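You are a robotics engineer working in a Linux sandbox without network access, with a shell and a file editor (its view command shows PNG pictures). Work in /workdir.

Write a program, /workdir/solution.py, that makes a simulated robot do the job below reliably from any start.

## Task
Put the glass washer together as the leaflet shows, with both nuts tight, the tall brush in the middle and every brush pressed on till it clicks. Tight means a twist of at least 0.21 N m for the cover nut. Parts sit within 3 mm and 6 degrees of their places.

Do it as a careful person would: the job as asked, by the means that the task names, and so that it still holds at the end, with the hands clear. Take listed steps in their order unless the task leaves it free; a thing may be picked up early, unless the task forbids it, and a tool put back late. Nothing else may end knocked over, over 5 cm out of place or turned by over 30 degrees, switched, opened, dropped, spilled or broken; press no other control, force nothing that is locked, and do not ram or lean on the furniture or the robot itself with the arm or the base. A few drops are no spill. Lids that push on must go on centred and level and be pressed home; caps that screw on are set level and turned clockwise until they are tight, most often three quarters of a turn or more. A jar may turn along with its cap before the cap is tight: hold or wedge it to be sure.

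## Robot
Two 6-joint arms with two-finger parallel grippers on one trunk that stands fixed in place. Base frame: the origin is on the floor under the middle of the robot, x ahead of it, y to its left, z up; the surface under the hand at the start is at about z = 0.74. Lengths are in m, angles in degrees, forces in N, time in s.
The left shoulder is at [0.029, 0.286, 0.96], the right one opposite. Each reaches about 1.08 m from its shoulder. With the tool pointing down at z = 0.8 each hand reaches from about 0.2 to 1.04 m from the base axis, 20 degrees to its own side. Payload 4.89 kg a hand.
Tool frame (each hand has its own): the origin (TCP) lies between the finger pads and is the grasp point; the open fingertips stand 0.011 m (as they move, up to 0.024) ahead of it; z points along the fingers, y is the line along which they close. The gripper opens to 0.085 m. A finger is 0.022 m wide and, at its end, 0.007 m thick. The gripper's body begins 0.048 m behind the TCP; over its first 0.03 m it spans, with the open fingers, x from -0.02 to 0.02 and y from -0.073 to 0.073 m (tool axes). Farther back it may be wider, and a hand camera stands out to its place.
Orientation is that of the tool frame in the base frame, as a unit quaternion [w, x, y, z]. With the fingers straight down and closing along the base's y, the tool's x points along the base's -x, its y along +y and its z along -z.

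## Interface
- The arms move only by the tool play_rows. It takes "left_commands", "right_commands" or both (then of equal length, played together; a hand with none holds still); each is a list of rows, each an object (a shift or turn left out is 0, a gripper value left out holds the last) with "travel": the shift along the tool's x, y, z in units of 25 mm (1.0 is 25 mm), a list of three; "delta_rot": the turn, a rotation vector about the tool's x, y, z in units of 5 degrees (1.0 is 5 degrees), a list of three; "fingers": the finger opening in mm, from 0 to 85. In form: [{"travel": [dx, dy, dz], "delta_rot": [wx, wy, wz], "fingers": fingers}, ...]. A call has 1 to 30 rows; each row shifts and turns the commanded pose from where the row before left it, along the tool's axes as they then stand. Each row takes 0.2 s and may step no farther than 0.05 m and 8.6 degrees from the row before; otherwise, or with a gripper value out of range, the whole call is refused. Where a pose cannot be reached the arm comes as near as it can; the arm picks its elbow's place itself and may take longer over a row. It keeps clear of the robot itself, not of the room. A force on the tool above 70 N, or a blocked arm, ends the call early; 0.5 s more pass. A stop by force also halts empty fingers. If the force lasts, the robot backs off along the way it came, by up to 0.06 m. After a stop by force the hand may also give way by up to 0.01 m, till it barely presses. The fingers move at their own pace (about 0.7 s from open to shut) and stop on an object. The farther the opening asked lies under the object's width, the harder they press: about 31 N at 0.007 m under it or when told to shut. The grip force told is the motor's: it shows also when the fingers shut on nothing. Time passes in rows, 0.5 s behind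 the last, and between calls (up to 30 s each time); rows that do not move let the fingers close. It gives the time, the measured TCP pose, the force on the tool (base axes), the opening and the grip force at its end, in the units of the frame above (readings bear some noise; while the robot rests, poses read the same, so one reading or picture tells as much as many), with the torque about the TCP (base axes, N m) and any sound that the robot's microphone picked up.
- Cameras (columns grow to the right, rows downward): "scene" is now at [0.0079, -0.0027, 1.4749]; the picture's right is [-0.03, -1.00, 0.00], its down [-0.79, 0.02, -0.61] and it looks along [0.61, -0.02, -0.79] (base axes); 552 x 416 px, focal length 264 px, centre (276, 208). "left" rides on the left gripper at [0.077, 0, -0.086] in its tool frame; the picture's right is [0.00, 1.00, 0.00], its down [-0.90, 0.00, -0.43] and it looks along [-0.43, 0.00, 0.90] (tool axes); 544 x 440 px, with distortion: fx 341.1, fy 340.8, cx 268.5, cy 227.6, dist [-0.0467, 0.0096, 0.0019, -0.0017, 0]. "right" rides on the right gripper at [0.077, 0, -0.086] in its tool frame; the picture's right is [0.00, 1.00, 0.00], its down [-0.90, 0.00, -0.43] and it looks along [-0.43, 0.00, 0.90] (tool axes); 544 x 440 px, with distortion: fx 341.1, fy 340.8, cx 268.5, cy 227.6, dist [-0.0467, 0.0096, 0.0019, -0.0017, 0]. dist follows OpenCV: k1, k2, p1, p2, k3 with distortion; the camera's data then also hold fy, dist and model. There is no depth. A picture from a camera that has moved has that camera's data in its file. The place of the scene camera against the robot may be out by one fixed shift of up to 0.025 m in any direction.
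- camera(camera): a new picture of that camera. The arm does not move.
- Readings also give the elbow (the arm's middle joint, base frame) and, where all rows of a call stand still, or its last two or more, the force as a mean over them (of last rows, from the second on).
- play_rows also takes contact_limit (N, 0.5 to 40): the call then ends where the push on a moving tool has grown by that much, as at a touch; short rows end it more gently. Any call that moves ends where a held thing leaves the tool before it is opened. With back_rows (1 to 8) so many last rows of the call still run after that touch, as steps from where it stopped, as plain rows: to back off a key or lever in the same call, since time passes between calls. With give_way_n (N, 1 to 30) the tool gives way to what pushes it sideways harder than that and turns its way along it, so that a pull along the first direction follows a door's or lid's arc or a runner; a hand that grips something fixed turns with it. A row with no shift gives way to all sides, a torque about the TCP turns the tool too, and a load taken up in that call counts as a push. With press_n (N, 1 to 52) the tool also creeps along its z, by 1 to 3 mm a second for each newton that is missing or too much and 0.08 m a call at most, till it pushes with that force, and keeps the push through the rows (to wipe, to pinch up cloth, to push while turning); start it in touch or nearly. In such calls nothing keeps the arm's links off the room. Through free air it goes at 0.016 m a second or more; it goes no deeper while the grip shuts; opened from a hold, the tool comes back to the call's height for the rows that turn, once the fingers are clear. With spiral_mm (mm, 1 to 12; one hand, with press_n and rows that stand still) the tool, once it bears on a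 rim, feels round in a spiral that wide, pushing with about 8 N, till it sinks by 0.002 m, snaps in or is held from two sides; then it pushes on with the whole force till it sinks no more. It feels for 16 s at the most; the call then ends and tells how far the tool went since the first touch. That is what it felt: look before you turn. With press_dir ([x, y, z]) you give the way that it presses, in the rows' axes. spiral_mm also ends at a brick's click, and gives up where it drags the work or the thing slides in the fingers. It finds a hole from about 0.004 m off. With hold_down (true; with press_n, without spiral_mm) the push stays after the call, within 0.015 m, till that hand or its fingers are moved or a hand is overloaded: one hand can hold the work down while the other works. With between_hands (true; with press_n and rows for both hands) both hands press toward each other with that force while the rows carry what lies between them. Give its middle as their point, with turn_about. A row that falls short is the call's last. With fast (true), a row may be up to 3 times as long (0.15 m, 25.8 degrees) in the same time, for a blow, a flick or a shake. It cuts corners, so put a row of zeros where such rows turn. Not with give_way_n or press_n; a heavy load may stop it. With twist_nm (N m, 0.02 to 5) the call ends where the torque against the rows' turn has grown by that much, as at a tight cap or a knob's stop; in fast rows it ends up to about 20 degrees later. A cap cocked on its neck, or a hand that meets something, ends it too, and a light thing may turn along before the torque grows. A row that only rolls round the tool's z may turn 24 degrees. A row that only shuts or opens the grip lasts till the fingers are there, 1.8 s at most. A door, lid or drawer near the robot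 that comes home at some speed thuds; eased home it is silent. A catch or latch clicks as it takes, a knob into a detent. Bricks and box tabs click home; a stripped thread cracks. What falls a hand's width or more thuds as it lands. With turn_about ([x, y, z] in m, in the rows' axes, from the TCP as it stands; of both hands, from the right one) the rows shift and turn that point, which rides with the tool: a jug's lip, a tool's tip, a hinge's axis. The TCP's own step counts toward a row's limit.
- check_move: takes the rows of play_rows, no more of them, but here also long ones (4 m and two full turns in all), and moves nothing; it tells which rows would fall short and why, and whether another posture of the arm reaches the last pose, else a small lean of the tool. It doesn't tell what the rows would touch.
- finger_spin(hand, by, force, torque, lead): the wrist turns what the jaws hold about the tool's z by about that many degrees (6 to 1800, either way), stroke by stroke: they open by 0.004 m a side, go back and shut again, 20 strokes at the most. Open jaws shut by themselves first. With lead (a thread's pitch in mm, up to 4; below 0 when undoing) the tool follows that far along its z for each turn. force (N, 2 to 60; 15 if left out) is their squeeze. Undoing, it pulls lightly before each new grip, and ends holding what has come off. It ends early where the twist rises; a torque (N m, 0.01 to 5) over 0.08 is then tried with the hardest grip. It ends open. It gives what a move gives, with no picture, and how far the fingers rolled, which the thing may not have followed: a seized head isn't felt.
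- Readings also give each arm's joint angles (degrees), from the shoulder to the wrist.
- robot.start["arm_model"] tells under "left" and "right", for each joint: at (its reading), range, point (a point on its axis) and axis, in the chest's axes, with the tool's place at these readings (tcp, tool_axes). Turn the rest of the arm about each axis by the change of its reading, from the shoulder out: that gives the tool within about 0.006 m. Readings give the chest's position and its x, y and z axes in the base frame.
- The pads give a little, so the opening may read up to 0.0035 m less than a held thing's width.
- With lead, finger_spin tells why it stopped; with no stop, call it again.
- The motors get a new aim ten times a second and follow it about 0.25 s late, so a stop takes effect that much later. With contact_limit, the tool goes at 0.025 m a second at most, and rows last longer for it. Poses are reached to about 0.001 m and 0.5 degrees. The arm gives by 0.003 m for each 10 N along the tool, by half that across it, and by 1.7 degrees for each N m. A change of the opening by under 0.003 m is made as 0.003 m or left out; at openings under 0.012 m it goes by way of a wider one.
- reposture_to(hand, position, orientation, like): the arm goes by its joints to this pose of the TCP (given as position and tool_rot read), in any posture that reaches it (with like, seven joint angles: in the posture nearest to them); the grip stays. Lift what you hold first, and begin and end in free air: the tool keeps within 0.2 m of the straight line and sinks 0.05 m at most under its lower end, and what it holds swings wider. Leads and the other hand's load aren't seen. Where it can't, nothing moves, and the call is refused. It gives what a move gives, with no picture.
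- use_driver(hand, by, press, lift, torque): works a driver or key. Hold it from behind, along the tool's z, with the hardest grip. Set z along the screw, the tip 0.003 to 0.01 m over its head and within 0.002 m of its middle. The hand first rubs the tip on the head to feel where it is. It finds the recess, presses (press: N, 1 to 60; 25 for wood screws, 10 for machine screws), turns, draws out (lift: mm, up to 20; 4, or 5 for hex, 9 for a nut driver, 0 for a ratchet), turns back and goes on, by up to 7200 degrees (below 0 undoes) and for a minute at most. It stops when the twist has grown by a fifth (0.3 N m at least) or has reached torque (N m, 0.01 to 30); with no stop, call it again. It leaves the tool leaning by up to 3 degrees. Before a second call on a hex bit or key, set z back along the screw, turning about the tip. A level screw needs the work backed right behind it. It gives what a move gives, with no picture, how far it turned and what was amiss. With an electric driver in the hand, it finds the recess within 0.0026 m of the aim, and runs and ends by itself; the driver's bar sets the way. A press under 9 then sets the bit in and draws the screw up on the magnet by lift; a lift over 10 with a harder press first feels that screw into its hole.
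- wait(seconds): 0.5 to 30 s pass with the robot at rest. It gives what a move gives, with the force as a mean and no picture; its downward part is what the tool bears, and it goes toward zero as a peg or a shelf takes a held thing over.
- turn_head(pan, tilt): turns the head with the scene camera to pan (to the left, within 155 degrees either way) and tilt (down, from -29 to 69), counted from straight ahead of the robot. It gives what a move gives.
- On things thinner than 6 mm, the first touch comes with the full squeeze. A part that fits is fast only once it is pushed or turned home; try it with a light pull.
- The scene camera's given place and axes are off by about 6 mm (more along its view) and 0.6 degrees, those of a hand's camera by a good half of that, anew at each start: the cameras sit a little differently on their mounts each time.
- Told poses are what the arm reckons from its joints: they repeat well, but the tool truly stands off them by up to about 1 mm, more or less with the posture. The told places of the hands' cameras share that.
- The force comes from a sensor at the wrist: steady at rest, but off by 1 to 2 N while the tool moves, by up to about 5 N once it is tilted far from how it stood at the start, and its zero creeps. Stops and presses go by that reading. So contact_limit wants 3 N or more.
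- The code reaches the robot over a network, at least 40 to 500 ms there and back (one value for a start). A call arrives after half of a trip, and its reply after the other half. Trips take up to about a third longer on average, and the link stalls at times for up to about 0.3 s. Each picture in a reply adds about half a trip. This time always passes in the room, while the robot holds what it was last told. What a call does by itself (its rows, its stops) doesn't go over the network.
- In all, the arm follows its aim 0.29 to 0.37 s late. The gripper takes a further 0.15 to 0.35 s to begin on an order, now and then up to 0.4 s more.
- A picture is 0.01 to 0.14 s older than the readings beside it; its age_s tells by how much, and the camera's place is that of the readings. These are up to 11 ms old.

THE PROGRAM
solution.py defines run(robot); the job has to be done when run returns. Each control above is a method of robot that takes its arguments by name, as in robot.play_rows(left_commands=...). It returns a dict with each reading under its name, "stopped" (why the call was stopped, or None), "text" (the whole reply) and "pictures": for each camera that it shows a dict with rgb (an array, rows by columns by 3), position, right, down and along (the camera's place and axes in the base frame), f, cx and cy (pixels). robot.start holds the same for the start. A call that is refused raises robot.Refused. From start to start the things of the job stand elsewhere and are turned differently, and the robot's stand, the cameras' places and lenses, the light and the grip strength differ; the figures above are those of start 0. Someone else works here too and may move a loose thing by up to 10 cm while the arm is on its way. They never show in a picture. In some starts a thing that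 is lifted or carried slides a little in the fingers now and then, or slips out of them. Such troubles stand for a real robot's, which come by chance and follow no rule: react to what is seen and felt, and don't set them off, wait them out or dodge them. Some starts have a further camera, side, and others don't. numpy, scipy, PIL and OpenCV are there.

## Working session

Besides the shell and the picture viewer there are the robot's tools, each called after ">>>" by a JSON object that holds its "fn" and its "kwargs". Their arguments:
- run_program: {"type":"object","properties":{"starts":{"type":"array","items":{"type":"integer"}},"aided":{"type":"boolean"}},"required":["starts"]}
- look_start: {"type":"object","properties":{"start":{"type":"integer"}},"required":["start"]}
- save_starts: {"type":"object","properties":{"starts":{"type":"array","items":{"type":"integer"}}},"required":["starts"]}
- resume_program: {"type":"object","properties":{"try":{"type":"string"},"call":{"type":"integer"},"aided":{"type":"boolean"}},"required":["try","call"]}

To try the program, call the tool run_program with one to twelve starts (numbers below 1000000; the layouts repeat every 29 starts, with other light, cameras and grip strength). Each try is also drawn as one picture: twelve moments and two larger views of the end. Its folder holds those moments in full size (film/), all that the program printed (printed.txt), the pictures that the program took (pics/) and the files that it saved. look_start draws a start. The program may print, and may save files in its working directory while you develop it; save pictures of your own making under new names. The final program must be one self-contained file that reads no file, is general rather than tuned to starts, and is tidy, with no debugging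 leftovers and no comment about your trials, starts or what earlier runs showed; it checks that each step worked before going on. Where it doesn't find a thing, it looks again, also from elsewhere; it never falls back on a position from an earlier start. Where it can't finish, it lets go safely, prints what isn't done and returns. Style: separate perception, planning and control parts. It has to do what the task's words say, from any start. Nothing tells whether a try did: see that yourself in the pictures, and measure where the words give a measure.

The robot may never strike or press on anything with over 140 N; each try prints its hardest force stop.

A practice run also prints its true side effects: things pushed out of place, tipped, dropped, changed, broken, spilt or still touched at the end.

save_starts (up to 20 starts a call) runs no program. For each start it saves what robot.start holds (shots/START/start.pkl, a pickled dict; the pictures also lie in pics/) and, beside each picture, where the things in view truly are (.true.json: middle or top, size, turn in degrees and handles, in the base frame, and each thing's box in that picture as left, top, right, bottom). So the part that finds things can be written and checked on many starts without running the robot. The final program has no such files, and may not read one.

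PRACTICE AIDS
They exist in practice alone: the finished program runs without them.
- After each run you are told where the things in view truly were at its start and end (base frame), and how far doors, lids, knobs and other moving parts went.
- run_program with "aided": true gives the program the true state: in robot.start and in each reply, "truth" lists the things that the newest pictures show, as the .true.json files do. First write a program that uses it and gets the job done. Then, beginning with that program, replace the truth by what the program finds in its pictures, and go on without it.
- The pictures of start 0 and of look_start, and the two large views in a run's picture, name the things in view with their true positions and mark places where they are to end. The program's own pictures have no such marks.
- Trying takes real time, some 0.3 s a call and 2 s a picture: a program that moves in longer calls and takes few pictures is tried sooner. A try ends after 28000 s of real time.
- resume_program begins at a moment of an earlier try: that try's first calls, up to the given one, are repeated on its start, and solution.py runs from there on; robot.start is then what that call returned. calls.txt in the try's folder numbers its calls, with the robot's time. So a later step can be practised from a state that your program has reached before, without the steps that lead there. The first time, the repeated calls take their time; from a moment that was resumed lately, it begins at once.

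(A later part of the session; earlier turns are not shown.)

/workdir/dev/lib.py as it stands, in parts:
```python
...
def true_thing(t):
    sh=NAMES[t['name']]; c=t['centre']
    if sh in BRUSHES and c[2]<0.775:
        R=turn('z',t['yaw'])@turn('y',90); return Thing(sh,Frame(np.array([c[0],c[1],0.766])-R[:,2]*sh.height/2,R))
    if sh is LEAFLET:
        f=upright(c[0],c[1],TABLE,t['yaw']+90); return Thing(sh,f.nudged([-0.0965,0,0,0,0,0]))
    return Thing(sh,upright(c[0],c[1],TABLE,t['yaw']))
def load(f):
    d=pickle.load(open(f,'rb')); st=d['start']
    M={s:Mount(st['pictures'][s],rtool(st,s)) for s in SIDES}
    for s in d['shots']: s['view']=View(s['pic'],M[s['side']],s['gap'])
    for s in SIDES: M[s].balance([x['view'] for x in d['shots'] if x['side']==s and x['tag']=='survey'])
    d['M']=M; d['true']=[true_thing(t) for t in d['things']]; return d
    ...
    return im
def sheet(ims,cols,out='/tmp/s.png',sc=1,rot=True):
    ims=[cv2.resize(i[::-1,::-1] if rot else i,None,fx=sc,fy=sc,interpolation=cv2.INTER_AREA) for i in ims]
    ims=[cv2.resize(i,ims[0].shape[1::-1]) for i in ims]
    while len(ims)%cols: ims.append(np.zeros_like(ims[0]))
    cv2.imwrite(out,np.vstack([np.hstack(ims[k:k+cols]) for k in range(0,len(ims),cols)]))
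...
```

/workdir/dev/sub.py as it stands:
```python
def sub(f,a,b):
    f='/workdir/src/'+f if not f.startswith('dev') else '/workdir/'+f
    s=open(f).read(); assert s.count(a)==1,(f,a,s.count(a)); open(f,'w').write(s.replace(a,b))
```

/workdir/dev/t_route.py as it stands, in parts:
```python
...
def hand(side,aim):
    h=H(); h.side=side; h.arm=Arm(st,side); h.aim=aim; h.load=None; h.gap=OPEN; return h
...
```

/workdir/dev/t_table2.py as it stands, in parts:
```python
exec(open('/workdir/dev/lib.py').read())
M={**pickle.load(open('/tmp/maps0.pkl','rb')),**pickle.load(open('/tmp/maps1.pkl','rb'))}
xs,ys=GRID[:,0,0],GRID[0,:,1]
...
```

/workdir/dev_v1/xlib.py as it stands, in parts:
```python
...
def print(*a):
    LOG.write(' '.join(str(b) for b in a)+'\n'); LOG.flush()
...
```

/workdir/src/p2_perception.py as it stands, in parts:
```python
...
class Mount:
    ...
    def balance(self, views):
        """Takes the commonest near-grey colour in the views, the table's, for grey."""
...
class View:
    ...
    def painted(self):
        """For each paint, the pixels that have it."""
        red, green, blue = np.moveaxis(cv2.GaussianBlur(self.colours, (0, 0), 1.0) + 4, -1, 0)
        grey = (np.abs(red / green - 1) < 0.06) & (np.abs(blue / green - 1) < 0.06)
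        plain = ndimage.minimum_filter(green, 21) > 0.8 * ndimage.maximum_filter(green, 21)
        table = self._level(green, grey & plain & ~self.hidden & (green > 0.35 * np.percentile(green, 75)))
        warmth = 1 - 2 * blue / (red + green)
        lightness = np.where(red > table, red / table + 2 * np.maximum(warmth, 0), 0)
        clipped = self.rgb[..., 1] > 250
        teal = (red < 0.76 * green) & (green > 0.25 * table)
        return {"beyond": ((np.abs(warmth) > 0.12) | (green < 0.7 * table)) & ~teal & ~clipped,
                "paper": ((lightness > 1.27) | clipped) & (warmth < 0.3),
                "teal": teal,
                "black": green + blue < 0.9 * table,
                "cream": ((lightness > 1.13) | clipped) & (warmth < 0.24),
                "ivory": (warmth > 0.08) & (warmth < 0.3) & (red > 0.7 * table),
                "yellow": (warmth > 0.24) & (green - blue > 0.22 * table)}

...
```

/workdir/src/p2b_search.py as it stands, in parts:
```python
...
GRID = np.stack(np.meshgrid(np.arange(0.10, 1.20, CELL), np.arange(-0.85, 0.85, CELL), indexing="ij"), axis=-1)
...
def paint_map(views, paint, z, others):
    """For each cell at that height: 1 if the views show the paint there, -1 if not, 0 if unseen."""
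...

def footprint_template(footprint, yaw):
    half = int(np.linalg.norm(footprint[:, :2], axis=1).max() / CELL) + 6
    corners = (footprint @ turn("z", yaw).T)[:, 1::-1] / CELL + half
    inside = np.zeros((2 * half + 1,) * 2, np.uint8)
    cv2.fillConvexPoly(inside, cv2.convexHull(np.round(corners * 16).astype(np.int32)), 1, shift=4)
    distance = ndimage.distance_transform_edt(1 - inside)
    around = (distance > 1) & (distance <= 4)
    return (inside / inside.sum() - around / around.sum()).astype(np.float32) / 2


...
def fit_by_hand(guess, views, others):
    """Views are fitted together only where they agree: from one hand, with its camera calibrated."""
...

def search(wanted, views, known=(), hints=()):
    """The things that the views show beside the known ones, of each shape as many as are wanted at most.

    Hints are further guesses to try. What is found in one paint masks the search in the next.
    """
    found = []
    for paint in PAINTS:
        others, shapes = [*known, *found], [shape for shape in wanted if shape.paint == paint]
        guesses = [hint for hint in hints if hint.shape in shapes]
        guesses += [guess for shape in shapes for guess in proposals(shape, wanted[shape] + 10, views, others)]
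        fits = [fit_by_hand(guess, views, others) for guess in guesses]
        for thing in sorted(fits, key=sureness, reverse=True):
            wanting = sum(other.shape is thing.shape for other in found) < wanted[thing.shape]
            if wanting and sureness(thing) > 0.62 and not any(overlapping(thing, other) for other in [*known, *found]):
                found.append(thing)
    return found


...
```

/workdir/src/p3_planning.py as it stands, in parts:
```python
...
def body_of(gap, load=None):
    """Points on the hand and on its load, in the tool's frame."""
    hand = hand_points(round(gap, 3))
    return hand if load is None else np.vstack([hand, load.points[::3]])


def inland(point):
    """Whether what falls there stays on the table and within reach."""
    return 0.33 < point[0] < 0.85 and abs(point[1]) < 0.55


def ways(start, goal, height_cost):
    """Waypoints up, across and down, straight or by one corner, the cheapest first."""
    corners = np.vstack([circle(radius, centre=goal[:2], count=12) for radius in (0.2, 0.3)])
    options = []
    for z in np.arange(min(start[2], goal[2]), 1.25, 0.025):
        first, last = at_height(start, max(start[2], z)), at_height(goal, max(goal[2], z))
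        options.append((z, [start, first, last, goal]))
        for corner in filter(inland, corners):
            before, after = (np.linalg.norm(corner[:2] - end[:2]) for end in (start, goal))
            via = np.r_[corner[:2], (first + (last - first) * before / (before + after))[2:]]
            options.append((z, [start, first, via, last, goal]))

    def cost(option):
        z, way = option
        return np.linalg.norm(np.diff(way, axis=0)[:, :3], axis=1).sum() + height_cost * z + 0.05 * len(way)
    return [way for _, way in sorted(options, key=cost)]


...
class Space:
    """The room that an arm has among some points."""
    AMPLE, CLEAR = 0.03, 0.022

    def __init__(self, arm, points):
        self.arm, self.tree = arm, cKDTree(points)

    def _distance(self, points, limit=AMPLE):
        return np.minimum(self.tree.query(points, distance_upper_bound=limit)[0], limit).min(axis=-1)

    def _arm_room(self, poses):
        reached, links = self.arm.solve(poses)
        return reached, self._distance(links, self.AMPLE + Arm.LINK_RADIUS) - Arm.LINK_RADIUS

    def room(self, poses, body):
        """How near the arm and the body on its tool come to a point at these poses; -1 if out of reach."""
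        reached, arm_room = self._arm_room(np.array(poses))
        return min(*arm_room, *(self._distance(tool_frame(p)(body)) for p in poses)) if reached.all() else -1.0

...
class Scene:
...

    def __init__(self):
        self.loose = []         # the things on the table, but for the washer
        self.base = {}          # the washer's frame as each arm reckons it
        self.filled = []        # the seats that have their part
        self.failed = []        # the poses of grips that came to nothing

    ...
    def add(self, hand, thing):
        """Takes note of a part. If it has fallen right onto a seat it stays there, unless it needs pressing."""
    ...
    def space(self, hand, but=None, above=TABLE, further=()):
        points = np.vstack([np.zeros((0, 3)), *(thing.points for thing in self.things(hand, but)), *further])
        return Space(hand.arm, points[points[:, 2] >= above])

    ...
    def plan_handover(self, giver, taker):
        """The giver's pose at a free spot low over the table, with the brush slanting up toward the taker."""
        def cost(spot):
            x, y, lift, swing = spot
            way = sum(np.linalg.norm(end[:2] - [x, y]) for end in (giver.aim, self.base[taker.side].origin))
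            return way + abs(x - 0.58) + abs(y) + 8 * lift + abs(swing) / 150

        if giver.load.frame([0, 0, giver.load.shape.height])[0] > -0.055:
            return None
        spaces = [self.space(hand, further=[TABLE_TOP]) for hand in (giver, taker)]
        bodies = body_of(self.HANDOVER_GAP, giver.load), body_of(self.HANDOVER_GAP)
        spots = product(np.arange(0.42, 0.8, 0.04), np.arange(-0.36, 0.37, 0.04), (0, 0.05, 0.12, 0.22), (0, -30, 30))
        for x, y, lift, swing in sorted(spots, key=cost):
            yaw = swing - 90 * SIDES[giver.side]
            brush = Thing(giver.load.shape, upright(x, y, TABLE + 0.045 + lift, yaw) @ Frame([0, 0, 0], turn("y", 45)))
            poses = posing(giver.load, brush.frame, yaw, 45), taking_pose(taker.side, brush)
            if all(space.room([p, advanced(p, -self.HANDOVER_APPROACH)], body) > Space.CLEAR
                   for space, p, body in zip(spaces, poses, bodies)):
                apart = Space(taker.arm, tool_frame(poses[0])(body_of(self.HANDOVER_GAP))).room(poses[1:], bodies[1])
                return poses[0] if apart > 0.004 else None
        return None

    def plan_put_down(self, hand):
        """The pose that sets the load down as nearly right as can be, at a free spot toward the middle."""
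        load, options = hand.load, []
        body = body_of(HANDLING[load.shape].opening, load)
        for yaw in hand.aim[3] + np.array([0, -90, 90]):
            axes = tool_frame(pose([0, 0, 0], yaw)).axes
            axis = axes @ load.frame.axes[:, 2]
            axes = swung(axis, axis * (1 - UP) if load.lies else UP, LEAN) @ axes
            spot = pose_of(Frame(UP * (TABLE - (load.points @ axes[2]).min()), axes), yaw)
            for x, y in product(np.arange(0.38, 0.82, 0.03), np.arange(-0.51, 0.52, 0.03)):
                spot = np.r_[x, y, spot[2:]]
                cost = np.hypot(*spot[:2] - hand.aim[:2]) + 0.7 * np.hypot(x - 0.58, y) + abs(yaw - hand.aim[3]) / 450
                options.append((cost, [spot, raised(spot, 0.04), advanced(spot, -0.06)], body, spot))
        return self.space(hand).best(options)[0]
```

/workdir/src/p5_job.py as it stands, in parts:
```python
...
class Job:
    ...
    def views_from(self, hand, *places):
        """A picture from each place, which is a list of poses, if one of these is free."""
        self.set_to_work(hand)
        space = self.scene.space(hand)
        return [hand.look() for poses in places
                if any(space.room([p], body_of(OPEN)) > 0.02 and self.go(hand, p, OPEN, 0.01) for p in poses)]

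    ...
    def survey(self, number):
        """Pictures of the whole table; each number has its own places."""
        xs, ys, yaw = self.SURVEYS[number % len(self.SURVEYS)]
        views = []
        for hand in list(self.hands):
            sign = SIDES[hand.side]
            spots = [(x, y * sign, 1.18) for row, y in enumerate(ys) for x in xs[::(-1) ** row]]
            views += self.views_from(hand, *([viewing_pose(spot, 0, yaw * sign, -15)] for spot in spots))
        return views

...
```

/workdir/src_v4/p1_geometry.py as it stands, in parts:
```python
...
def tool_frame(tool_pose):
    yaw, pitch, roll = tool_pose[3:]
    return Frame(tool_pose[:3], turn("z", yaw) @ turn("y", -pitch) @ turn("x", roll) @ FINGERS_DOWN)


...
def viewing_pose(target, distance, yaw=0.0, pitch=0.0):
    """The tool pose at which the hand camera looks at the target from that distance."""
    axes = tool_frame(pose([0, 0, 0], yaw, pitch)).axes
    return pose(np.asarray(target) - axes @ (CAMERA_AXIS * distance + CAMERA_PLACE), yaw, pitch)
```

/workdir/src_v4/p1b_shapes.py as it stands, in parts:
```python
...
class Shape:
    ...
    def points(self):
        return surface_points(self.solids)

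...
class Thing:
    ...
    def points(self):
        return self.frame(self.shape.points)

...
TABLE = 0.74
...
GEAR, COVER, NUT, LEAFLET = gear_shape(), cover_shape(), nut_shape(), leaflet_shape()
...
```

```bash
cd /workdir; cat src/p1b_shapes.py; cat dev/t_plan.py; cat dev/t_moved.py
```

```text
# --------------------------------------------------------------------------------------
# Shapes. A part's frame has its origin under its middle and z pointing up through it.
# --------------------------------------------------------------------------------------

def circle(radius, z=0.0, centre=(0.0, 0.0), count=32):
    angles = np.linspace(0, 2 * np.pi, count, endpoint=False)
    return np.c_[centre[0] + radius * np.cos(angles), centre[1] + radius * np.sin(angles),
                 np.full(count, z)]


def revolved(*profile, centre=(0.0, 0.0)):
    """A convex solid from (radius, z) pairs."""
    return np.vstack([circle(radius, z, centre) for radius, z in profile])


def box(xs, ys, zs):
    return np.array(list(product(xs, ys, zs)), float)


def rounded_slab(half_width, radius, bottom, top, bevel):
    inner = half_width - radius
    ring = revolved((radius - bevel, bottom), (radius, bottom + bevel),
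                    (radius, top - bevel), (radius - bevel, top))
    return ring + np.c_[np.where(ring[:, :2] >= 0, inner, -inner), np.zeros(len(ring))]


def surface_points(solids, spacing=0.004):
    """Points spread evenly over the surfaces of convex solids."""
    points = []
    for solid in solids:
        for a, b, c in solid[ConvexHull(solid, qhull_options="QJ").simplices]:
            longest = np.linalg.norm([b - a, c - a, c - b], axis=1).max()
            u, v = np.meshgrid(*2 * [np.linspace(0, 1, int(longest / spacing) + 2)])
            keep = u + v <= 1 + 1e-9
            points.append(a + np.outer(u[keep], b - a) + np.outer(v[keep], c - a))
    points = np.vstack(points)
    return points[np.unique(np.round(points / spacing), axis=0, return_index=True)[1]]


@dataclass(eq=False)
class Shape:
    name: str
    paint: str
    solids: list                # convex pieces that make up the whole of it
    faces: list                 # convex pieces whose outline shows in its paint
    rough: float = 0.0          # how ragged that outline is
    holes: tuple = ()           # (x, y, radius), in the top of the first face
    screens: tuple = ()         # convex pieces that hide the outline

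    @cached_property
    def points(self):
        return surface_points(self.solids)

    @cached_property
    def height(self):
        return max(solid[:, 2].max() for solid in self.solids)

    @property
    def round(self):
        return self.paint not in ("teal", "paper")


@dataclass(eq=False)
class Thing:
    shape: Shape
    frame: Frame
    score: float = 0.0          # the share of its outline that the pictures bear out
    seen: float = 0.0           # how much outline they show, in whole outlines

    def shows(self, score, seen):
        return self.score > score and self.seen > seen

    @property
    def middle(self):
        return self.frame([0, 0, self.shape.height / 2])

    @property
    def lies(self):
        """Whether it is a brush on its side."""
        return self.shape in BRUSHES and abs(self.frame.tilt - 90) < 45

    @property
    def tumbled(self):
        return self.frame.tilt > 40 and not self.lies

    @property
    def floor(self):
        return np.vstack(self.solids)[:, 2].min()

    @property
    def astray(self):
        """Whether it does anything but stand or lie on the table as it should."""
        return abs(self.frame.tilt - 90 * self.lies) > 7 or self.floor > TABLE + 0.003

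    @property
    def points(self):
        return self.frame(self.shape.points)

    @property
    def solids(self):
        return [self.frame(solid) for solid in self.shape.solids]


TABLE = 0.74
PINS = [(0.0, 0.0), *product((-0.0496, 0.0496), repeat=2)]
STUDS = [(-0.075, 0.0), (0.075, 0.0)]
BRUSH_RADIUS = 0.026
COVER_TOP = 0.037


def gear_shape():
    solids = [revolved((0.0365, 0), (0.0365, 0.010)), revolved((0.009, 0.010), (0.009, 0.040)),
              revolved((0.0055, 0.040), (0.0055, 0.058))]
    return Shape("gear", "cream", solids, [circle(0.035, 0.010, count=48)], rough=0.002)


def cover_shape():
    plate = box((-0.09, 0.09), (-0.09, 0.09), (0, 0.005))
    ribs = [box((-0.02, 0.02), (y - 0.006, y + 0.006), (0.005, 0.026)) for y in (-0.07, 0.07)]
    holes = [(*pin, 0.01025) for pin in PINS] + [(*stud, 0.005) for stud in STUDS]
    return Shape("cover", "teal", [plate, *ribs], [plate], holes=tuple(holes))


def nut_shape():
    body = revolved((0.0142, 0.004), (0.0142, 0.016), (0.0132, 0.017))
    return Shape("nut", "yellow", [body, revolved((0.009, 0), (0.009, 0.004))], [body], rough=0.0004)


def brush_shape(name, length):
    bristles = revolved((0.0255, 0.016), (0.0265, 0.020), (0.0265, length - 0.020),
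                        (0.023, length - 0.008), (0.013, length))
    hub = [revolved((0.018, 0), (0.018, 0.004)), revolved((0.012, 0.004), (0.012, 0.016))]
    return Shape(name, "black", [bristles, *hub], [bristles, *hub], rough=0.0012)


def leaflet_shape():
    sheet = np.array([[x, y, z] for y in (-0.21, 0.21) for x, z in ((0, 0), (0.135, 0.265))])
    stand = np.vstack([sheet, [[0.193, -0.21, 0], [0.193, 0.21, 0]]])
    return Shape("leaflet", "paper", [stand], [sheet], rough=0.0025)


GEAR, COVER, NUT, LEAFLET = gear_shape(), cover_shape(), nut_shape(), leaflet_shape()
TALL_BRUSH, SHORT_BRUSH = brush_shape("tall brush", 0.155), brush_shape("short brush", 0.115)
BRUSHES = (TALL_BRUSH, SHORT_BRUSH)
LIFTED_GEAR = replace(GEAR, faces=[circle(0.0357, 0.0095, count=48)])   # the flanks of its teeth are lit
TUMBLED = {GEAR: replace(GEAR, paint="ivory", faces=[revolved((0.0357, 0), (0.0357, 0.010)), GEAR.solids[1]]),
           NUT: replace(NUT, faces=NUT.solids)}
WAISTS = {GEAR: 0.028, NUT: 0.0105}     # where along their axes these can be held from any side


@dataclass(eq=False)
class Seat:
    """Where a part belongs, in the base's frame."""
    shape: Shape
    name: str
    frame: Frame


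SEATS = [*(Seat(GEAR, f"gear {n}", upright(*pin, 0.020)) for n, pin in enumerate(PINS, 1)),
         Seat(COVER, "the cover", upright(0, 0, 0.032)),
         *(Seat(NUT, f"nut {n}", upright(*stud, 0.036)) for n, stud in enumerate(STUDS, 1)),
         Seat(TALL_BRUSH, "the tall brush", upright(*PINS[0], 0.060)),
         *(Seat(SHORT_BRUSH, f"short brush {n}", upright(*pin, 0.060)) for n, pin in enumerate(PINS[1:], 1))]


@cache
def washer_shape(*seats):
    """The base with parts on these seats."""
    body = rounded_slab(0.095, 0.020, 0.006, 0.020, 0.0015)
    posts = [revolved((0.004, 0.020), (0.004, top), centre=centre)
             for centres, top in ((STUDS, 0.053), (PINS, 0.041)) for centre in centres]
    parts = [Thing(seat.shape, seat.frame) for seat in seats]
    plates = [part.solids[0] for part in parts if part.shape is COVER]
    screens = [solid for part in parts if part.shape is not COVER for solid in part.solids]
    solids = [body, *posts, *(solid for part in parts for solid in part.solids)]
    return Shape("washer", "teal", solids, [body, *plates], screens=tuple(screens))


def fingertip(gap):
    """How far the fingertips stand ahead of the tool's origin."""
    return 0.024 - 0.013 * ((gap - 0.010) / 0.075) ** 2


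def finger_solids(gap):
    inner, tip = gap / 2, fingertip(gap)
    pad = [(inner, tip), (inner + 0.008, tip), (inner + 0.015, tip - 0.022),
           (inner + 0.017, tip - 0.042), (inner, tip - 0.042)]
    links = [(inner, tip - 0.040), (inner + 0.030, tip - 0.043), (inner + 0.034, tip - 0.052),
             (0.071, -0.075), (0.071, -0.095), (0.010, -0.095)]
    return [np.array([[x, side * y, z] for y, z in section for x in (-half, half)])
            for side in (-1, 1) for section, half in ((pad, 0.011), (links, 0.015))]


PALM = box((-0.02, 0.02), (-0.04, 0.04), (-0.048, -0.115))
WRIST = [revolved((0.025, -0.08), (0.04, -0.11), (0.045, -0.30)),
         box((0.0, 0.105), (-0.024, 0.024), (-0.086, -0.14)),
         box((-0.066, 0.0), (-0.024, 0.024), (-0.091, -0.14))]


@cache
def hand_points(gap):
    return np.vstack([surface_points(finger_solids(gap)), surface_points([PALM, *WRIST], 0.010)])
exec(open('/workdir/dev/lib.py').read())
L=pickle.load(open('dev/layouts.pkl','rb'))
class R: pass
for k in ([int(a) for a in sys.argv[1:]] or range(29)):
    r=R(); r.start=pickle.load(open(f'shots/{k}/start.pkl','rb')); j=Job(r); S=j.scene
    T=[true_thing(t) for t in L[k]]; B=[t for t in T if t.shape is BASE][0]
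    S.loose=[t for t in T if t is not B]; S.base={s:B.frame for s in SIDES}
    home=lambda h:pose([0.40,0.62*SIDES[h.side],1.10])
    out=[]; t0=time.time()
    def go(h,goal,gap,tag):
        t=time.time(); w=S.plan_route(h,j.other(h),goal,gap); t=time.time()-t
        if w is None: out.append('NOWAY '+tag)
        elif h.load:
            low=min(max((tool_frame(p)(h.load.points[::5]))[:,2].min() for p in w)-TABLE,1)
            if low>0.125: out.append('%s high %.0f'%(tag,low*1000))
        if t>4: out.append('%s %.0fs'%(tag,t))
        h.aim=goal
    for seat0 in SEATS:
        sh=seat0.shape
        for h in j.hands: h.aim=home(h); h.load=None
        if not any(t.shape is sh for t in S.loose): S.filled.append([s for s in SEATS if s.shape is sh and s not in S.filled][0]); continue
        plan=S.plan_pick(j.hands,[t for t in S.loose if t.shape is sh])
        if plan is None: out.append('FAIL '+sh.name); S.loose.remove([t for t in S.loose if t.shape is sh][0]); S.filled.append([s for s in SEATS if s.shape is sh and s not in S.filled][0]); continue
        t,h,g=plan; go(h,g.above,g.opening,'to '+sh.name)
        room=S.space(h,t).room(g.way,body_of(g.opening)); h.load=Thing(sh,tool_frame(g.pose).inverse@t.frame); S.loose.remove(t); h.aim=raised(g.pose,0.025)
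        if room<0.008 or g.pose[4:].any() or t.middle[1]*SIDES[h.side]<-0.1: out.append('%s:%s(%.2f,%.2f) %s r%.0f'%(sh.name,h.side[0],*t.middle[:2],g.pose[3:].round(),room*1000))
        if S.plan_put_down(h) is None: out.append('NOPUT '+sh.name)
        if t.lies:
            o=j.other(h); h.load=between_pads(h.load); gv=S.plan_handover(h,o)
            if gv is None: out.append('NOHANDOVER')
            else:
                if gv[2]>0.83: out.append('ho z %.2f'%gv[2])
                go(h,gv,0.052,'give'); tk=taking_pose(o.side,Thing(sh,tool_frame(gv)@h.load.frame)); go(o,advanced(tk,-0.08),0.08,'take')
                o.aim=tk; o.load=held_by_top(sh); h.load=None; h.aim=advanced(gv,-0.08); go(h,home(h),0.08,'park')
                h=o
        pl=S.plan_placing(h,h.load,h.aim[3])[0]
        if pl is None: out.append('NOPLACE '+sh.name); S.filled.append([s for s in SEATS if s.shape is sh and s not in S.filled][0]); continue
        seat,yaw=pl; go(h,raised(posing(h.load,S.seat_frame(h,seat),yaw),HANDLING[sh].entry+0.015),HANDLING[sh].width,'put '+seat.name)
        S.filled.append(seat)
        if sh is NUT:
            p=S.plan_tightening([h,j.other(h)],seat)
            if p is None or p[0] is not h or p[1][3]!=15: out.append('tighten %s'%(p and (p[0] is h,p[1][3]),))
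    print(k,'%.0fs'%(time.time()-t0),' | '.join(out),flush=True)
exec(open('/workdir/dev/lib.py').read())
L=pickle.load(open('dev/layouts.pkl','rb'))
class R: pass
rng=np.random.default_rng(int(sys.argv[1])); t0=time.time(); n=Counter(); bad=Counter()
order=[GEAR,COVER,NUT,TALL_BRUSH,SHORT_BRUSH]
while time.time()-t0<float(sys.argv[2]):
    k=int(rng.integers(29)); r=R(); r.start=pickle.load(open(f'shots/{k}/start.pkl','rb')); j=Job(r); S=j.scene
    T=[true_thing(t) for t in L[k]]; B=[t for t in T if t.shape is BASE][0]
    parts=[t for t in T if t.shape in order]; t=parts[rng.integers(len(parts))]; rank=order.index(t.shape)
    S.loose=[o for o in T if o.shape is LEAFLET or (o.shape in order and order.index(o.shape)>rank)]; S.base={s:B.frame for s in SIDES}
    S.filled=[s for s in SEATS if order.index(s.shape)<rank]+[s for s in SEATS if s.shape is t.shape][:-1]
    tree=cKDTree(np.vstack([o.points for o in S.things(j.hands[0])]))
    cands=[]
    for _ in range(6):
        a=rng.uniform(0,2*np.pi); d=rng.uniform(0.04,0.10); m=t.middle*[1,1,0]
        f=Frame(m+[d*np.cos(a),d*np.sin(a),0],turn('z',rng.uniform(-30,30)))@Frame(-m)@t.frame; u=Thing(t.shape,f)
        c=tree.query(u.points)[0].min()
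        if c>0.008 and 0.28<u.middle[0]<0.95 and abs(u.middle[1])<0.66 and not any(overlapping(u,o) for o in S.things(j.hands[0])): cands.append((c,u))
    if not cands: continue
    c,u=min(cands,key=lambda x:x[0]); S.loose.append(u)
    for h in j.hands: h.aim=pose([0.40,0.62*SIDES[h.side],1.10])
    pl=S.plan_pick(j.hands,[u]); n[u.shape.name]+=1
    why=None
    if pl is None: why='nogrip'
    elif S.plan_route(pl[1],j.other(pl[1]),pl[2].above,pl[2].opening) is None: why='noway'
    if why:
        bad[u.shape.name]+=1; nb=min(S.things(j.hands[0],u),key=lambda o:cKDTree(o.points).query(u.points)[0].min())
        print(k,u.shape.name,u.middle.round(2),'lies' if u.lies else '',why,'clear %.0f'%(c*1000),nb.shape.name,nb.middle.round(2),flush=True)
print(n,bad)
```

```bash
cd /workdir; cat > dev/t_table3.py <<'EOF'
exec(open('/workdir/dev/lib.py').read())
L=pickle.load(open('dev/layouts.pkl','rb'))
M={**pickle.load(open('/tmp/maps0.pkl','rb')),**pickle.load(open('/tmp/maps1.pkl','rb'))}
xs,ys=GRID[:,0,0],GRID[0,:,1]
rows={}
for (n,w),m in M.items():
    m=m.astype(float); k=int(n.split('start')[1])%29
    across=ys[m[(xs>0.3)&(xs<0.85)].mean(axis=0)<-0.1]
    p=m[:,np.abs(ys)<0.55].mean(axis=1)
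    far=[xs[(xs>0.7)&(p>t)].min(initial=1.2) for t in (-0.15,-0.05)]
    rows.setdefault(k,[]).append('%s%s %.3f/%.3f %.2f %.2f'%(n[-3:],'' if w==(0,0) else w,*far,across.min(),across.max()))
for k in sorted(rows):
    T=[true_thing(t) for t in L[k]]; P=np.array([t.middle for t in T if t.shape is not LEAFLET]); lf=[t for t in T if t.shape is LEAFLET][0]
    print(k,'parts x<%.3f y %.2f %.2f leaf %.2f'%(P[:,0].max(),P[:,1].min(),P[:,1].max(),lf.points[:,0].max()),' | '.join(rows[k]))
ims=[]; done=set()
for (n,w),m in M.items():
    k=int(n.split('start')[1])%29
    if w!=(0,0) or k in done: continue
    done.add(k); im=cv2.resize(((m[::-1,::-1].astype(float)+1)*127).astype(np.uint8),None,fx=0.7,fy=0.7,interpolation=cv2.INTER_AREA); cv2.putText(im,str(k),(5,18),0,0.6,255,2); ims.append(im)
while len(ims)%5: ims.append(0*ims[0])
cv2.imwrite('/tmp/s.png',np.vstack([np.hstack(ims[k:k+5]) for k in range(0,len(ims),5)]))
EOF
python dev/t_table3.py
```

```text
0 parts x<0.785 y -0.46 0.51 leaf 1.01 145 1.040/1.040 -0.65 0.83 | 116 1.040/1.040 -0.65 0.83 | 145(254, 0) 1.040/1.040 -0.65 0.83 | 145(245, 245) 1.040/1.040 -0.65 0.83 | 145(80, 80) 1.040/1.040 -0.65 0.83
1 parts x<0.793 y -0.54 0.41 leaf 0.99 146 1.024/1.024 -0.69 0.82 | 117 1.020/1.020 -0.70 0.83
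2 parts x<0.805 y -0.47 0.42 leaf 1.00 147 1.036/1.040 -0.65 0.84 | 118 1.040/1.040 -0.65 0.83 | 147(254, 0) 1.036/1.040 -0.65 0.84 | 118(254, 0) 1.040/1.040 -0.65 0.83 | 147(245, 245) 1.040/1.040 -0.65 0.84 | 118(245, 245) 1.040/1.040 -0.65 0.83 | 147(80, 80) 1.036/1.040 -0.65 0.84 | 118(80, 80) 1.040/1.040 -0.65 0.65
3 parts x<0.757 y -0.38 0.50 leaf 1.02 148 1.036/1.036 -0.60 0.83 | 119 1.036/1.036 -0.60 0.71
4 parts x<0.734 y -0.47 0.35 leaf 0.92 149 0.968/0.968 -0.69 0.83 | 120 0.972/0.972 -0.70 0.83
5 parts x<0.904 y -0.63 0.35 leaf 1.05 150 1.036/1.036 -0.75 0.79 | 121 1.036/1.036 -0.75 0.83 | 150(254, 0) 1.036/1.036 -0.75 0.81 | 121(254, 0) 1.036/1.036 -0.75 0.83 | 150(245, 245) 1.036/1.036 -0.75 0.80 | 121(245, 245) 1.036/1.036 -0.81 0.83 | 150(80, 80) 1.036/1.036 -0.75 0.79 | 121(80, 80) 1.036/1.036 -0.75 0.83
6 parts x<0.732 y -0.37 0.47 leaf 0.93 151 0.968/0.968 -0.59 0.70 | 122 0.972/0.972 -0.60 0.70
7 parts x<0.783 y -0.48 0.47 leaf 1.04 152 1.028/1.028 -0.60 0.83 | 123 1.032/1.032 -0.81 0.83
8 parts x<0.852 y -0.45 0.44 leaf 1.01 124 1.032/1.032 -0.79 0.83 | 153 1.032/1.032 -0.59 0.83 | 124(254, 0) 1.032/1.032 -0.79 0.83 | 153(254, 0) 1.032/1.032 -0.59 0.83 | 124(245, 245) 1.032/1.032 -0.80 0.83 | 153(245, 245) 1.032/1.032 -0.60 0.83 | 124(80, 80) 1.032/1.032 -0.79 0.83 | 153(80, 80) 1.032/1.032 -0.60 0.83
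9 parts x<0.669 y -0.37 0.46 leaf 0.93 125 0.968/0.968 -0.59 0.83 | 154 0.972/0.972 -0.61 0.69
10 parts x<0.673 y -0.59 0.41 leaf 0.94 126 0.976/0.976 -0.70 0.79 | 155 0.972/0.972 -0.70 0.83
11 parts x<0.774 y -0.49 0.41 leaf 0.94 127 0.972/0.972 -0.65 0.83 | 156 0.968/0.968 -0.65 0.82 | 127(254, 0) 0.972/0.972 -0.65 0.83 | 156(254, 0) 0.968/0.968 -0.65 0.83 | 127(245, 245) 0.972/0.972 -0.65 0.83 | 156(245, 245) 0.964/0.964 -0.65 0.83 | 127(80, 80) 0.972/0.972 -0.65 0.83 | 156(80, 80) 0.968/0.968 -0.65 0.82
12 parts x<0.747 y -0.56 0.27 leaf 0.95 128 0.976/0.976 -0.75 0.83 | 157 0.968/0.968 -0.74 0.81
13 parts x<0.792 y -0.52 0.36 leaf 0.95 129 1.028/1.028 -0.70 0.83 | 158 1.016/1.016 -0.69 0.83
14 parts x<0.802 y -0.38 0.51 leaf 1.05 130 1.036/1.036 -0.60 0.83 | 130(254, 0) 1.036/1.036 -0.60 0.83 | 130(245, 245) 1.036/1.036 -0.60 0.83 | 130(80, 80) 1.036/1.036 -0.60 0.83
15 parts x<0.673 y -0.46 0.45 leaf 0.89 131 0.972/0.972 -0.65 0.83
16 parts x<0.837 y -0.37 0.47 leaf 1.01 132 1.032/1.032 -0.65 0.83
17 parts x<0.735 y -0.30 0.56 leaf 1.03 133 1.036/1.036 -0.60 0.71 | 133(254, 0) 1.036/1.036 -0.60 0.71 | 133(245, 245) 1.036/1.036 -0.60 0.71 | 133(80, 80) 1.036/1.036 -0.60 0.71
18 parts x<0.773 y -0.49 0.40 leaf 0.95 134 0.972/0.972 -0.75 0.83 | 163 0.968/0.968 -0.74 0.83
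19 parts x<0.722 y -0.38 0.37 leaf 0.93 135 0.964/0.964 -0.65 0.83
20 parts x<0.756 y -0.43 0.49 leaf 0.93 136 0.968/0.968 -0.60 0.69 | 136(254, 0) 0.968/0.968 -0.60 0.69 | 136(245, 245) 0.968/0.968 -0.60 0.69 | 136(80, 80) 0.968/0.968 -0.60 0.83
21 parts x<0.793 y -0.38 0.44 leaf 0.94 137 1.020/1.020 -0.59 0.69
22 parts x<0.708 y -0.44 0.44 leaf 0.94 138 1.016/1.016 -0.59 0.83
23 parts x<0.857 y -0.29 0.50 leaf 1.02 139 1.032/1.036 -0.55 0.75 | 139(254, 0) 1.032/1.036 -0.55 0.75 | 139(245, 245) 1.032/1.036 -0.55 0.75 | 139(80, 80) 1.032/1.036 -0.55 0.75
24 parts x<0.764 y -0.35 0.46 leaf 0.97 140 1.028/1.028 -0.60 0.72
25 parts x<0.695 y -0.45 0.45 leaf 0.97 141 1.028/1.028 -0.60 0.83 | 112 1.028/1.032 -0.60 0.70 | 112(254, 0) 1.028/1.032 -0.60 0.70 | 112(245, 245) 1.028/1.032 -0.61 0.70 | 112(80, 80) 1.028/1.032 -0.60 0.70Traceback (most recent call last):
  File "/workdir/dev/t_table3.py", line 13, in <module>
    T=[true_thing(t) for t in L[k]]; P=np.array([t.middle for t in T if t.shape is not LEAFLET]); lf=[t for t in T if t.shape is LEAFLET][0]
                                                                                                     ~~~~~~~~~~~~~~~~~~~~~~~~~~~~~~~~~~~~^^^
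IndexError: list index out of range
```

View /tmp/s.png

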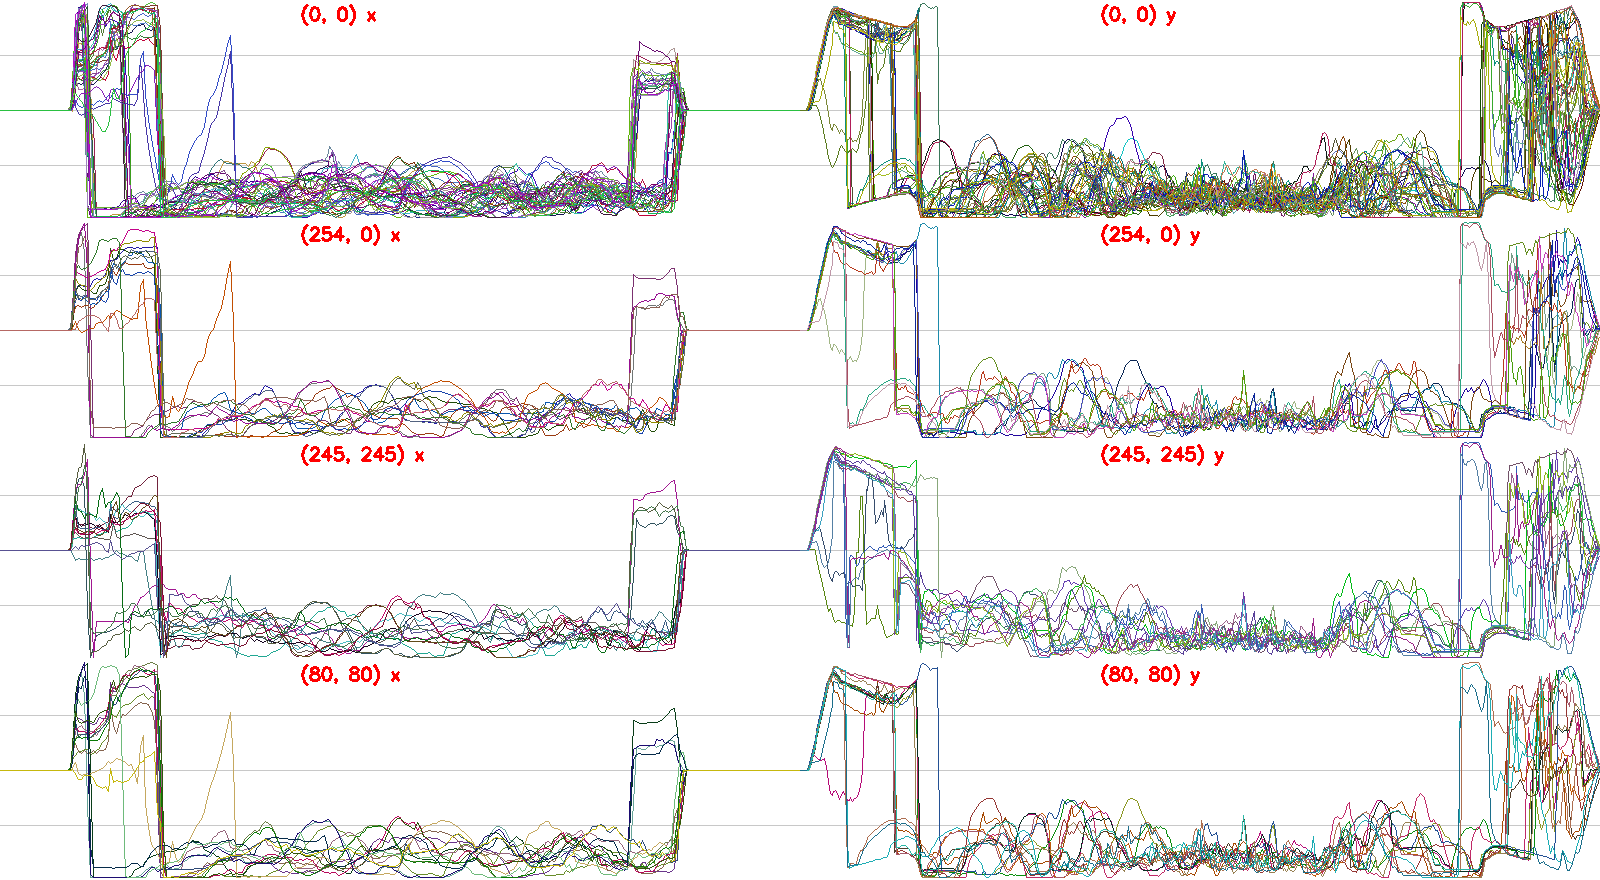

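```bash
cd /workdir; python - <<'EOF'
s=open('dev/t_table3.py').read()
s=s.replace("lf=[t for t in T if t.shape is LEAFLET][0]","lf=([t for t in T if t.shape is LEAFLET]+T)[0]").replace("for k in sorted(rows):","for k in sorted(rows)[26:]:")
open('dev/t_table3.py','w').write(s)
EOF
python dev/t_table3.py
```

```text
26 parts x<0.857 y -0.45 0.42 leaf 0.64 142 1.036/1.036 -0.65 0.83 | 113 1.032/1.032 -0.65 0.83 | 142(254, 0) 1.036/1.036 -0.65 0.83 | 142(245, 245) 1.036/1.036 -0.82 0.83 | 142(80, 80) 1.036/1.036 -0.65 0.83
27 parts x<0.640 y -0.42 0.45 leaf 0.92 143 0.972/0.972 -0.61 0.69 | 114 0.972/0.976 -0.60 0.76
28 parts x<0.667 y -0.57 0.33 leaf 0.92 144 0.972/0.972 -0.75 0.81 | 115 0.968/0.968 -0.75 0.83 | 115(254, 0) 0.968/0.968 -0.75 0.83 | 115(245, 245) 0.968/0.968 -0.75 0.83 | 115(80, 80) 0.968/0.968 -0.75 0.83
```

View /tmp/s.png

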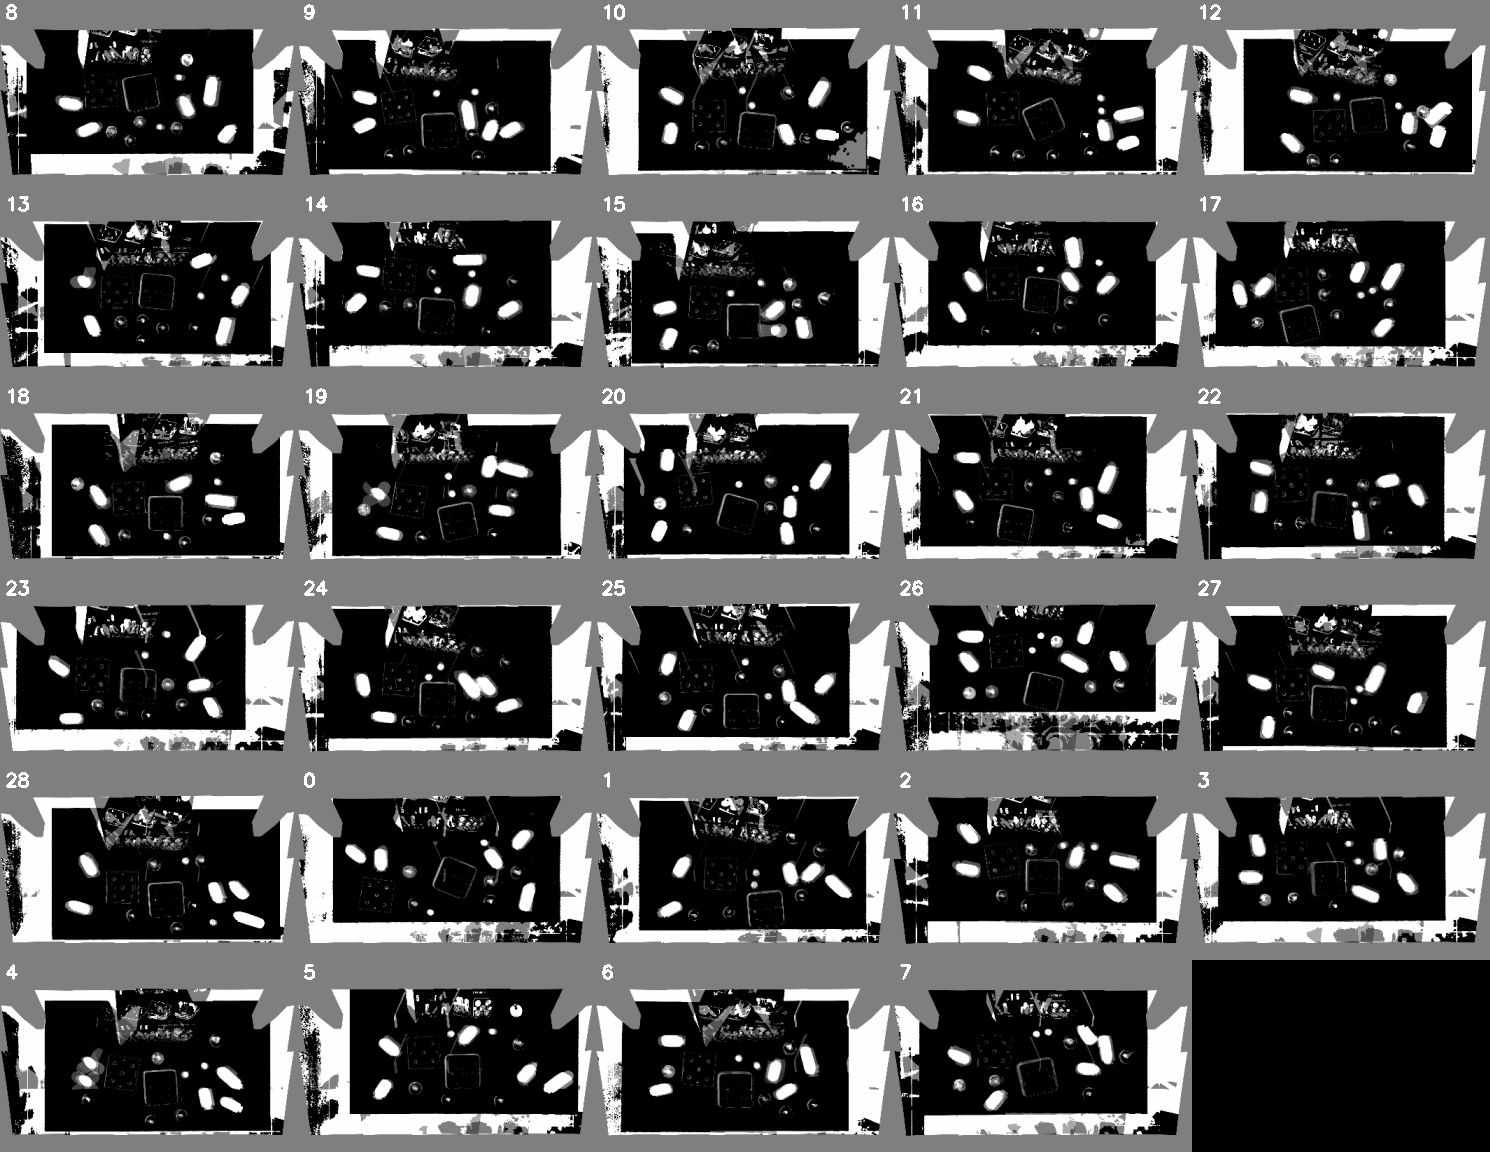

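```bash
cd /workdir; cp -r src src_v8plus.bak; python - <<'EOF'
exec(open('/workdir/dev/sub.py').read())
sub('p2_perception.py','''        """For each paint, the pixels that have it."""''','''        """For each paint, the pixels that have it; "beyond" marks what may lie past the table's edge."""''')
sub('p2b_search.py','''def footprint_template(''','''@dataclass
class Tabletop:
    """Where the table's edges are. A wall may stand behind it, so it reaches only as far as it has been seen to."""
    near: float = 0.20
    far: float = 0.85
    right: float = -0.85
    left: float = 0.85

    def measure(self, views):
        """An edge is a row of cells that mostly shows something else than the table."""
        xs, ys, beyond = GRID[:, 0, 0], GRID[0, :, 1], paint_map(views, "beyond", TABLE, ())
        rows = beyond[:, np.abs(ys) < 0.55].mean(axis=1)
        self.near = max(xs[(rows > 0.1) & (xs < 0.55)], default=self.near)
        self.far = min(xs[(rows > -0.1) & (xs >= self.far)], default=xs[-1])
        columns = beyond[(xs > self.near) & (xs < self.far)].mean(axis=0)
        self.right = max(ys[(columns > 0.5) & (ys < 0)], default=self.right)
        self.left = min(ys[(columns > 0.5) & (ys > 0)], default=self.left)

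    def bears(self, point, margin=0.01):
        x, y = point[:2]
        return min(x - self.near, self.far - x, y - self.right, self.left - y) > margin

    def inland(self, point):
        """Whether what falls there stays on the table and within reach."""
        return self.bears(point, 0.08) and 0.33 < point[0] < 0.85 and abs(point[1]) < 0.55


def footprint_template(''')
sub('p2b_search.py','''def search(wanted, views, known=(), hints=()):
    """The things that the views show beside the known ones, of each shape as many as are wanted at most.
''','''def search(wanted, views, table, known=(), hints=()):
    """The things that the views show on the table beside the known ones, of each shape as many as wanted at most.
''')
sub('p2b_search.py','''        fits = [fit_by_hand(guess, views, others) for guess in guesses]
''','''        fits = [fit_by_hand(guess, views, others) for guess in guesses if table.bears(guess.middle)]
''')
sub('p3_planning.py','''def inland(point):
    """Whether what falls there stays on the table and within reach."""
    return 0.33 < point[0] < 0.85 and abs(point[1]) < 0.55


def ways(start, goal, height_cost):''','''def ways(start, goal, height_cost, table):''')
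sub('p3_planning.py','filter(inland, corners)','filter(table.inland, corners)')
sub('p3_planning.py','''    """The room that an arm has among some points."""
    AMPLE, CLEAR = 0.03, 0.022

    def __init__(self, arm, points):
        self.arm, self.tree = arm, cKDTree(points)

    def _distance(self, points, limit=AMPLE):
        return np.minimum(self.tree.query(points, distance_upper_bound=limit)[0], limit).min(axis=-1)
''','''    """The room that an arm has among some points, and in front of the wall behind the table."""
    AMPLE, CLEAR = 0.03, 0.022
    WALL_GAP = 0.03

    def __init__(self, arm, points, table):
        self.arm, self.tree, self.table = arm, cKDTree(points), table

    def _distance(self, points, limit=AMPLE):
        to_wall = np.minimum(self.table.far + self.WALL_GAP - points[..., 0], limit)
        return np.minimum(self.tree.query(points, distance_upper_bound=limit)[0], to_wall).min(axis=-1)
''')
sub('p3_planning.py','ways(start, goal, height_cost):\n            poses','ways(start, goal, height_cost, self.table):\n            poses')
sub('p3_planning.py','''    def __init__(self):
        self.loose = []''','''    def __init__(self):
        self.table = Tabletop()
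        self.loose = []''')
sub('p3_planning.py','return Space(hand.arm, points[points[:, 2] >= above])','return Space(hand.arm, points[points[:, 2] >= above], self.table)')
sub('p3_planning.py','''        for x, y, lift, swing in sorted(spots, key=cost):''','''        for x, y, lift, swing in sorted(filter(self.table.inland, spots), key=cost):''')
sub('p3_planning.py','''                apart = Space(taker.arm, tool_frame(poses[0])(body_of(self.HANDOVER_GAP))).room(poses[1:], bodies[1])
                return poses[0] if apart > 0.004 else None''','''                beside_giver = Space(taker.arm, tool_frame(poses[0])(body_of(self.HANDOVER_GAP)), self.table)
                return poses[0] if beside_giver.room(poses[1:], bodies[1]) > 0.004 else None''')
sub('p3_planning.py','''            for x, y in product(np.arange(0.38, 0.82, 0.03), np.arange(-0.51, 0.52, 0.03)):
''','''            for x, y in filter(self.table.inland, product(np.arange(0.38, 0.82, 0.03), np.arange(-0.51, 0.52, 0.03))):
''')
sub('p5_job.py','''        """Pictures of the whole table; each number has its own places."""''','''        """Pictures of the whole table, which is measured in them; each number has its own places."""''')
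sub('p5_job.py','''            views += self.views_from(hand, *([viewing_pose(spot, 0, yaw * sign, -15)] for spot in spots))
        return views''','''            own = self.views_from(hand, *([viewing_pose(spot, 0, yaw * sign, -15)] for spot in spots))
            if not self.ready and not number:
                hand.mount.balance(own)
            views += own
        self.scene.table.measure(views)
        return views''')
EOF
grep -n "balance" src/*
```

```text
src/p2_perception.py:27:    def balance(self, views):
src/p2b_search.py:187:    balanced = thing.shape is GEAR and thing.frame.tilt > 130
src/p2b_search.py:188:    return thing.floor > TABLE - 0.007 and not balanced and not taken(thing, known)
src/p3_planning.py:114:        """Of (cost, poses, body, choice) options, the choice with the best balance of room and cost."""
src/p5_job.py:69:                hand.mount.balance(own)
src/p5_job.py:130:            hand.mount.balance(own[hand])
```

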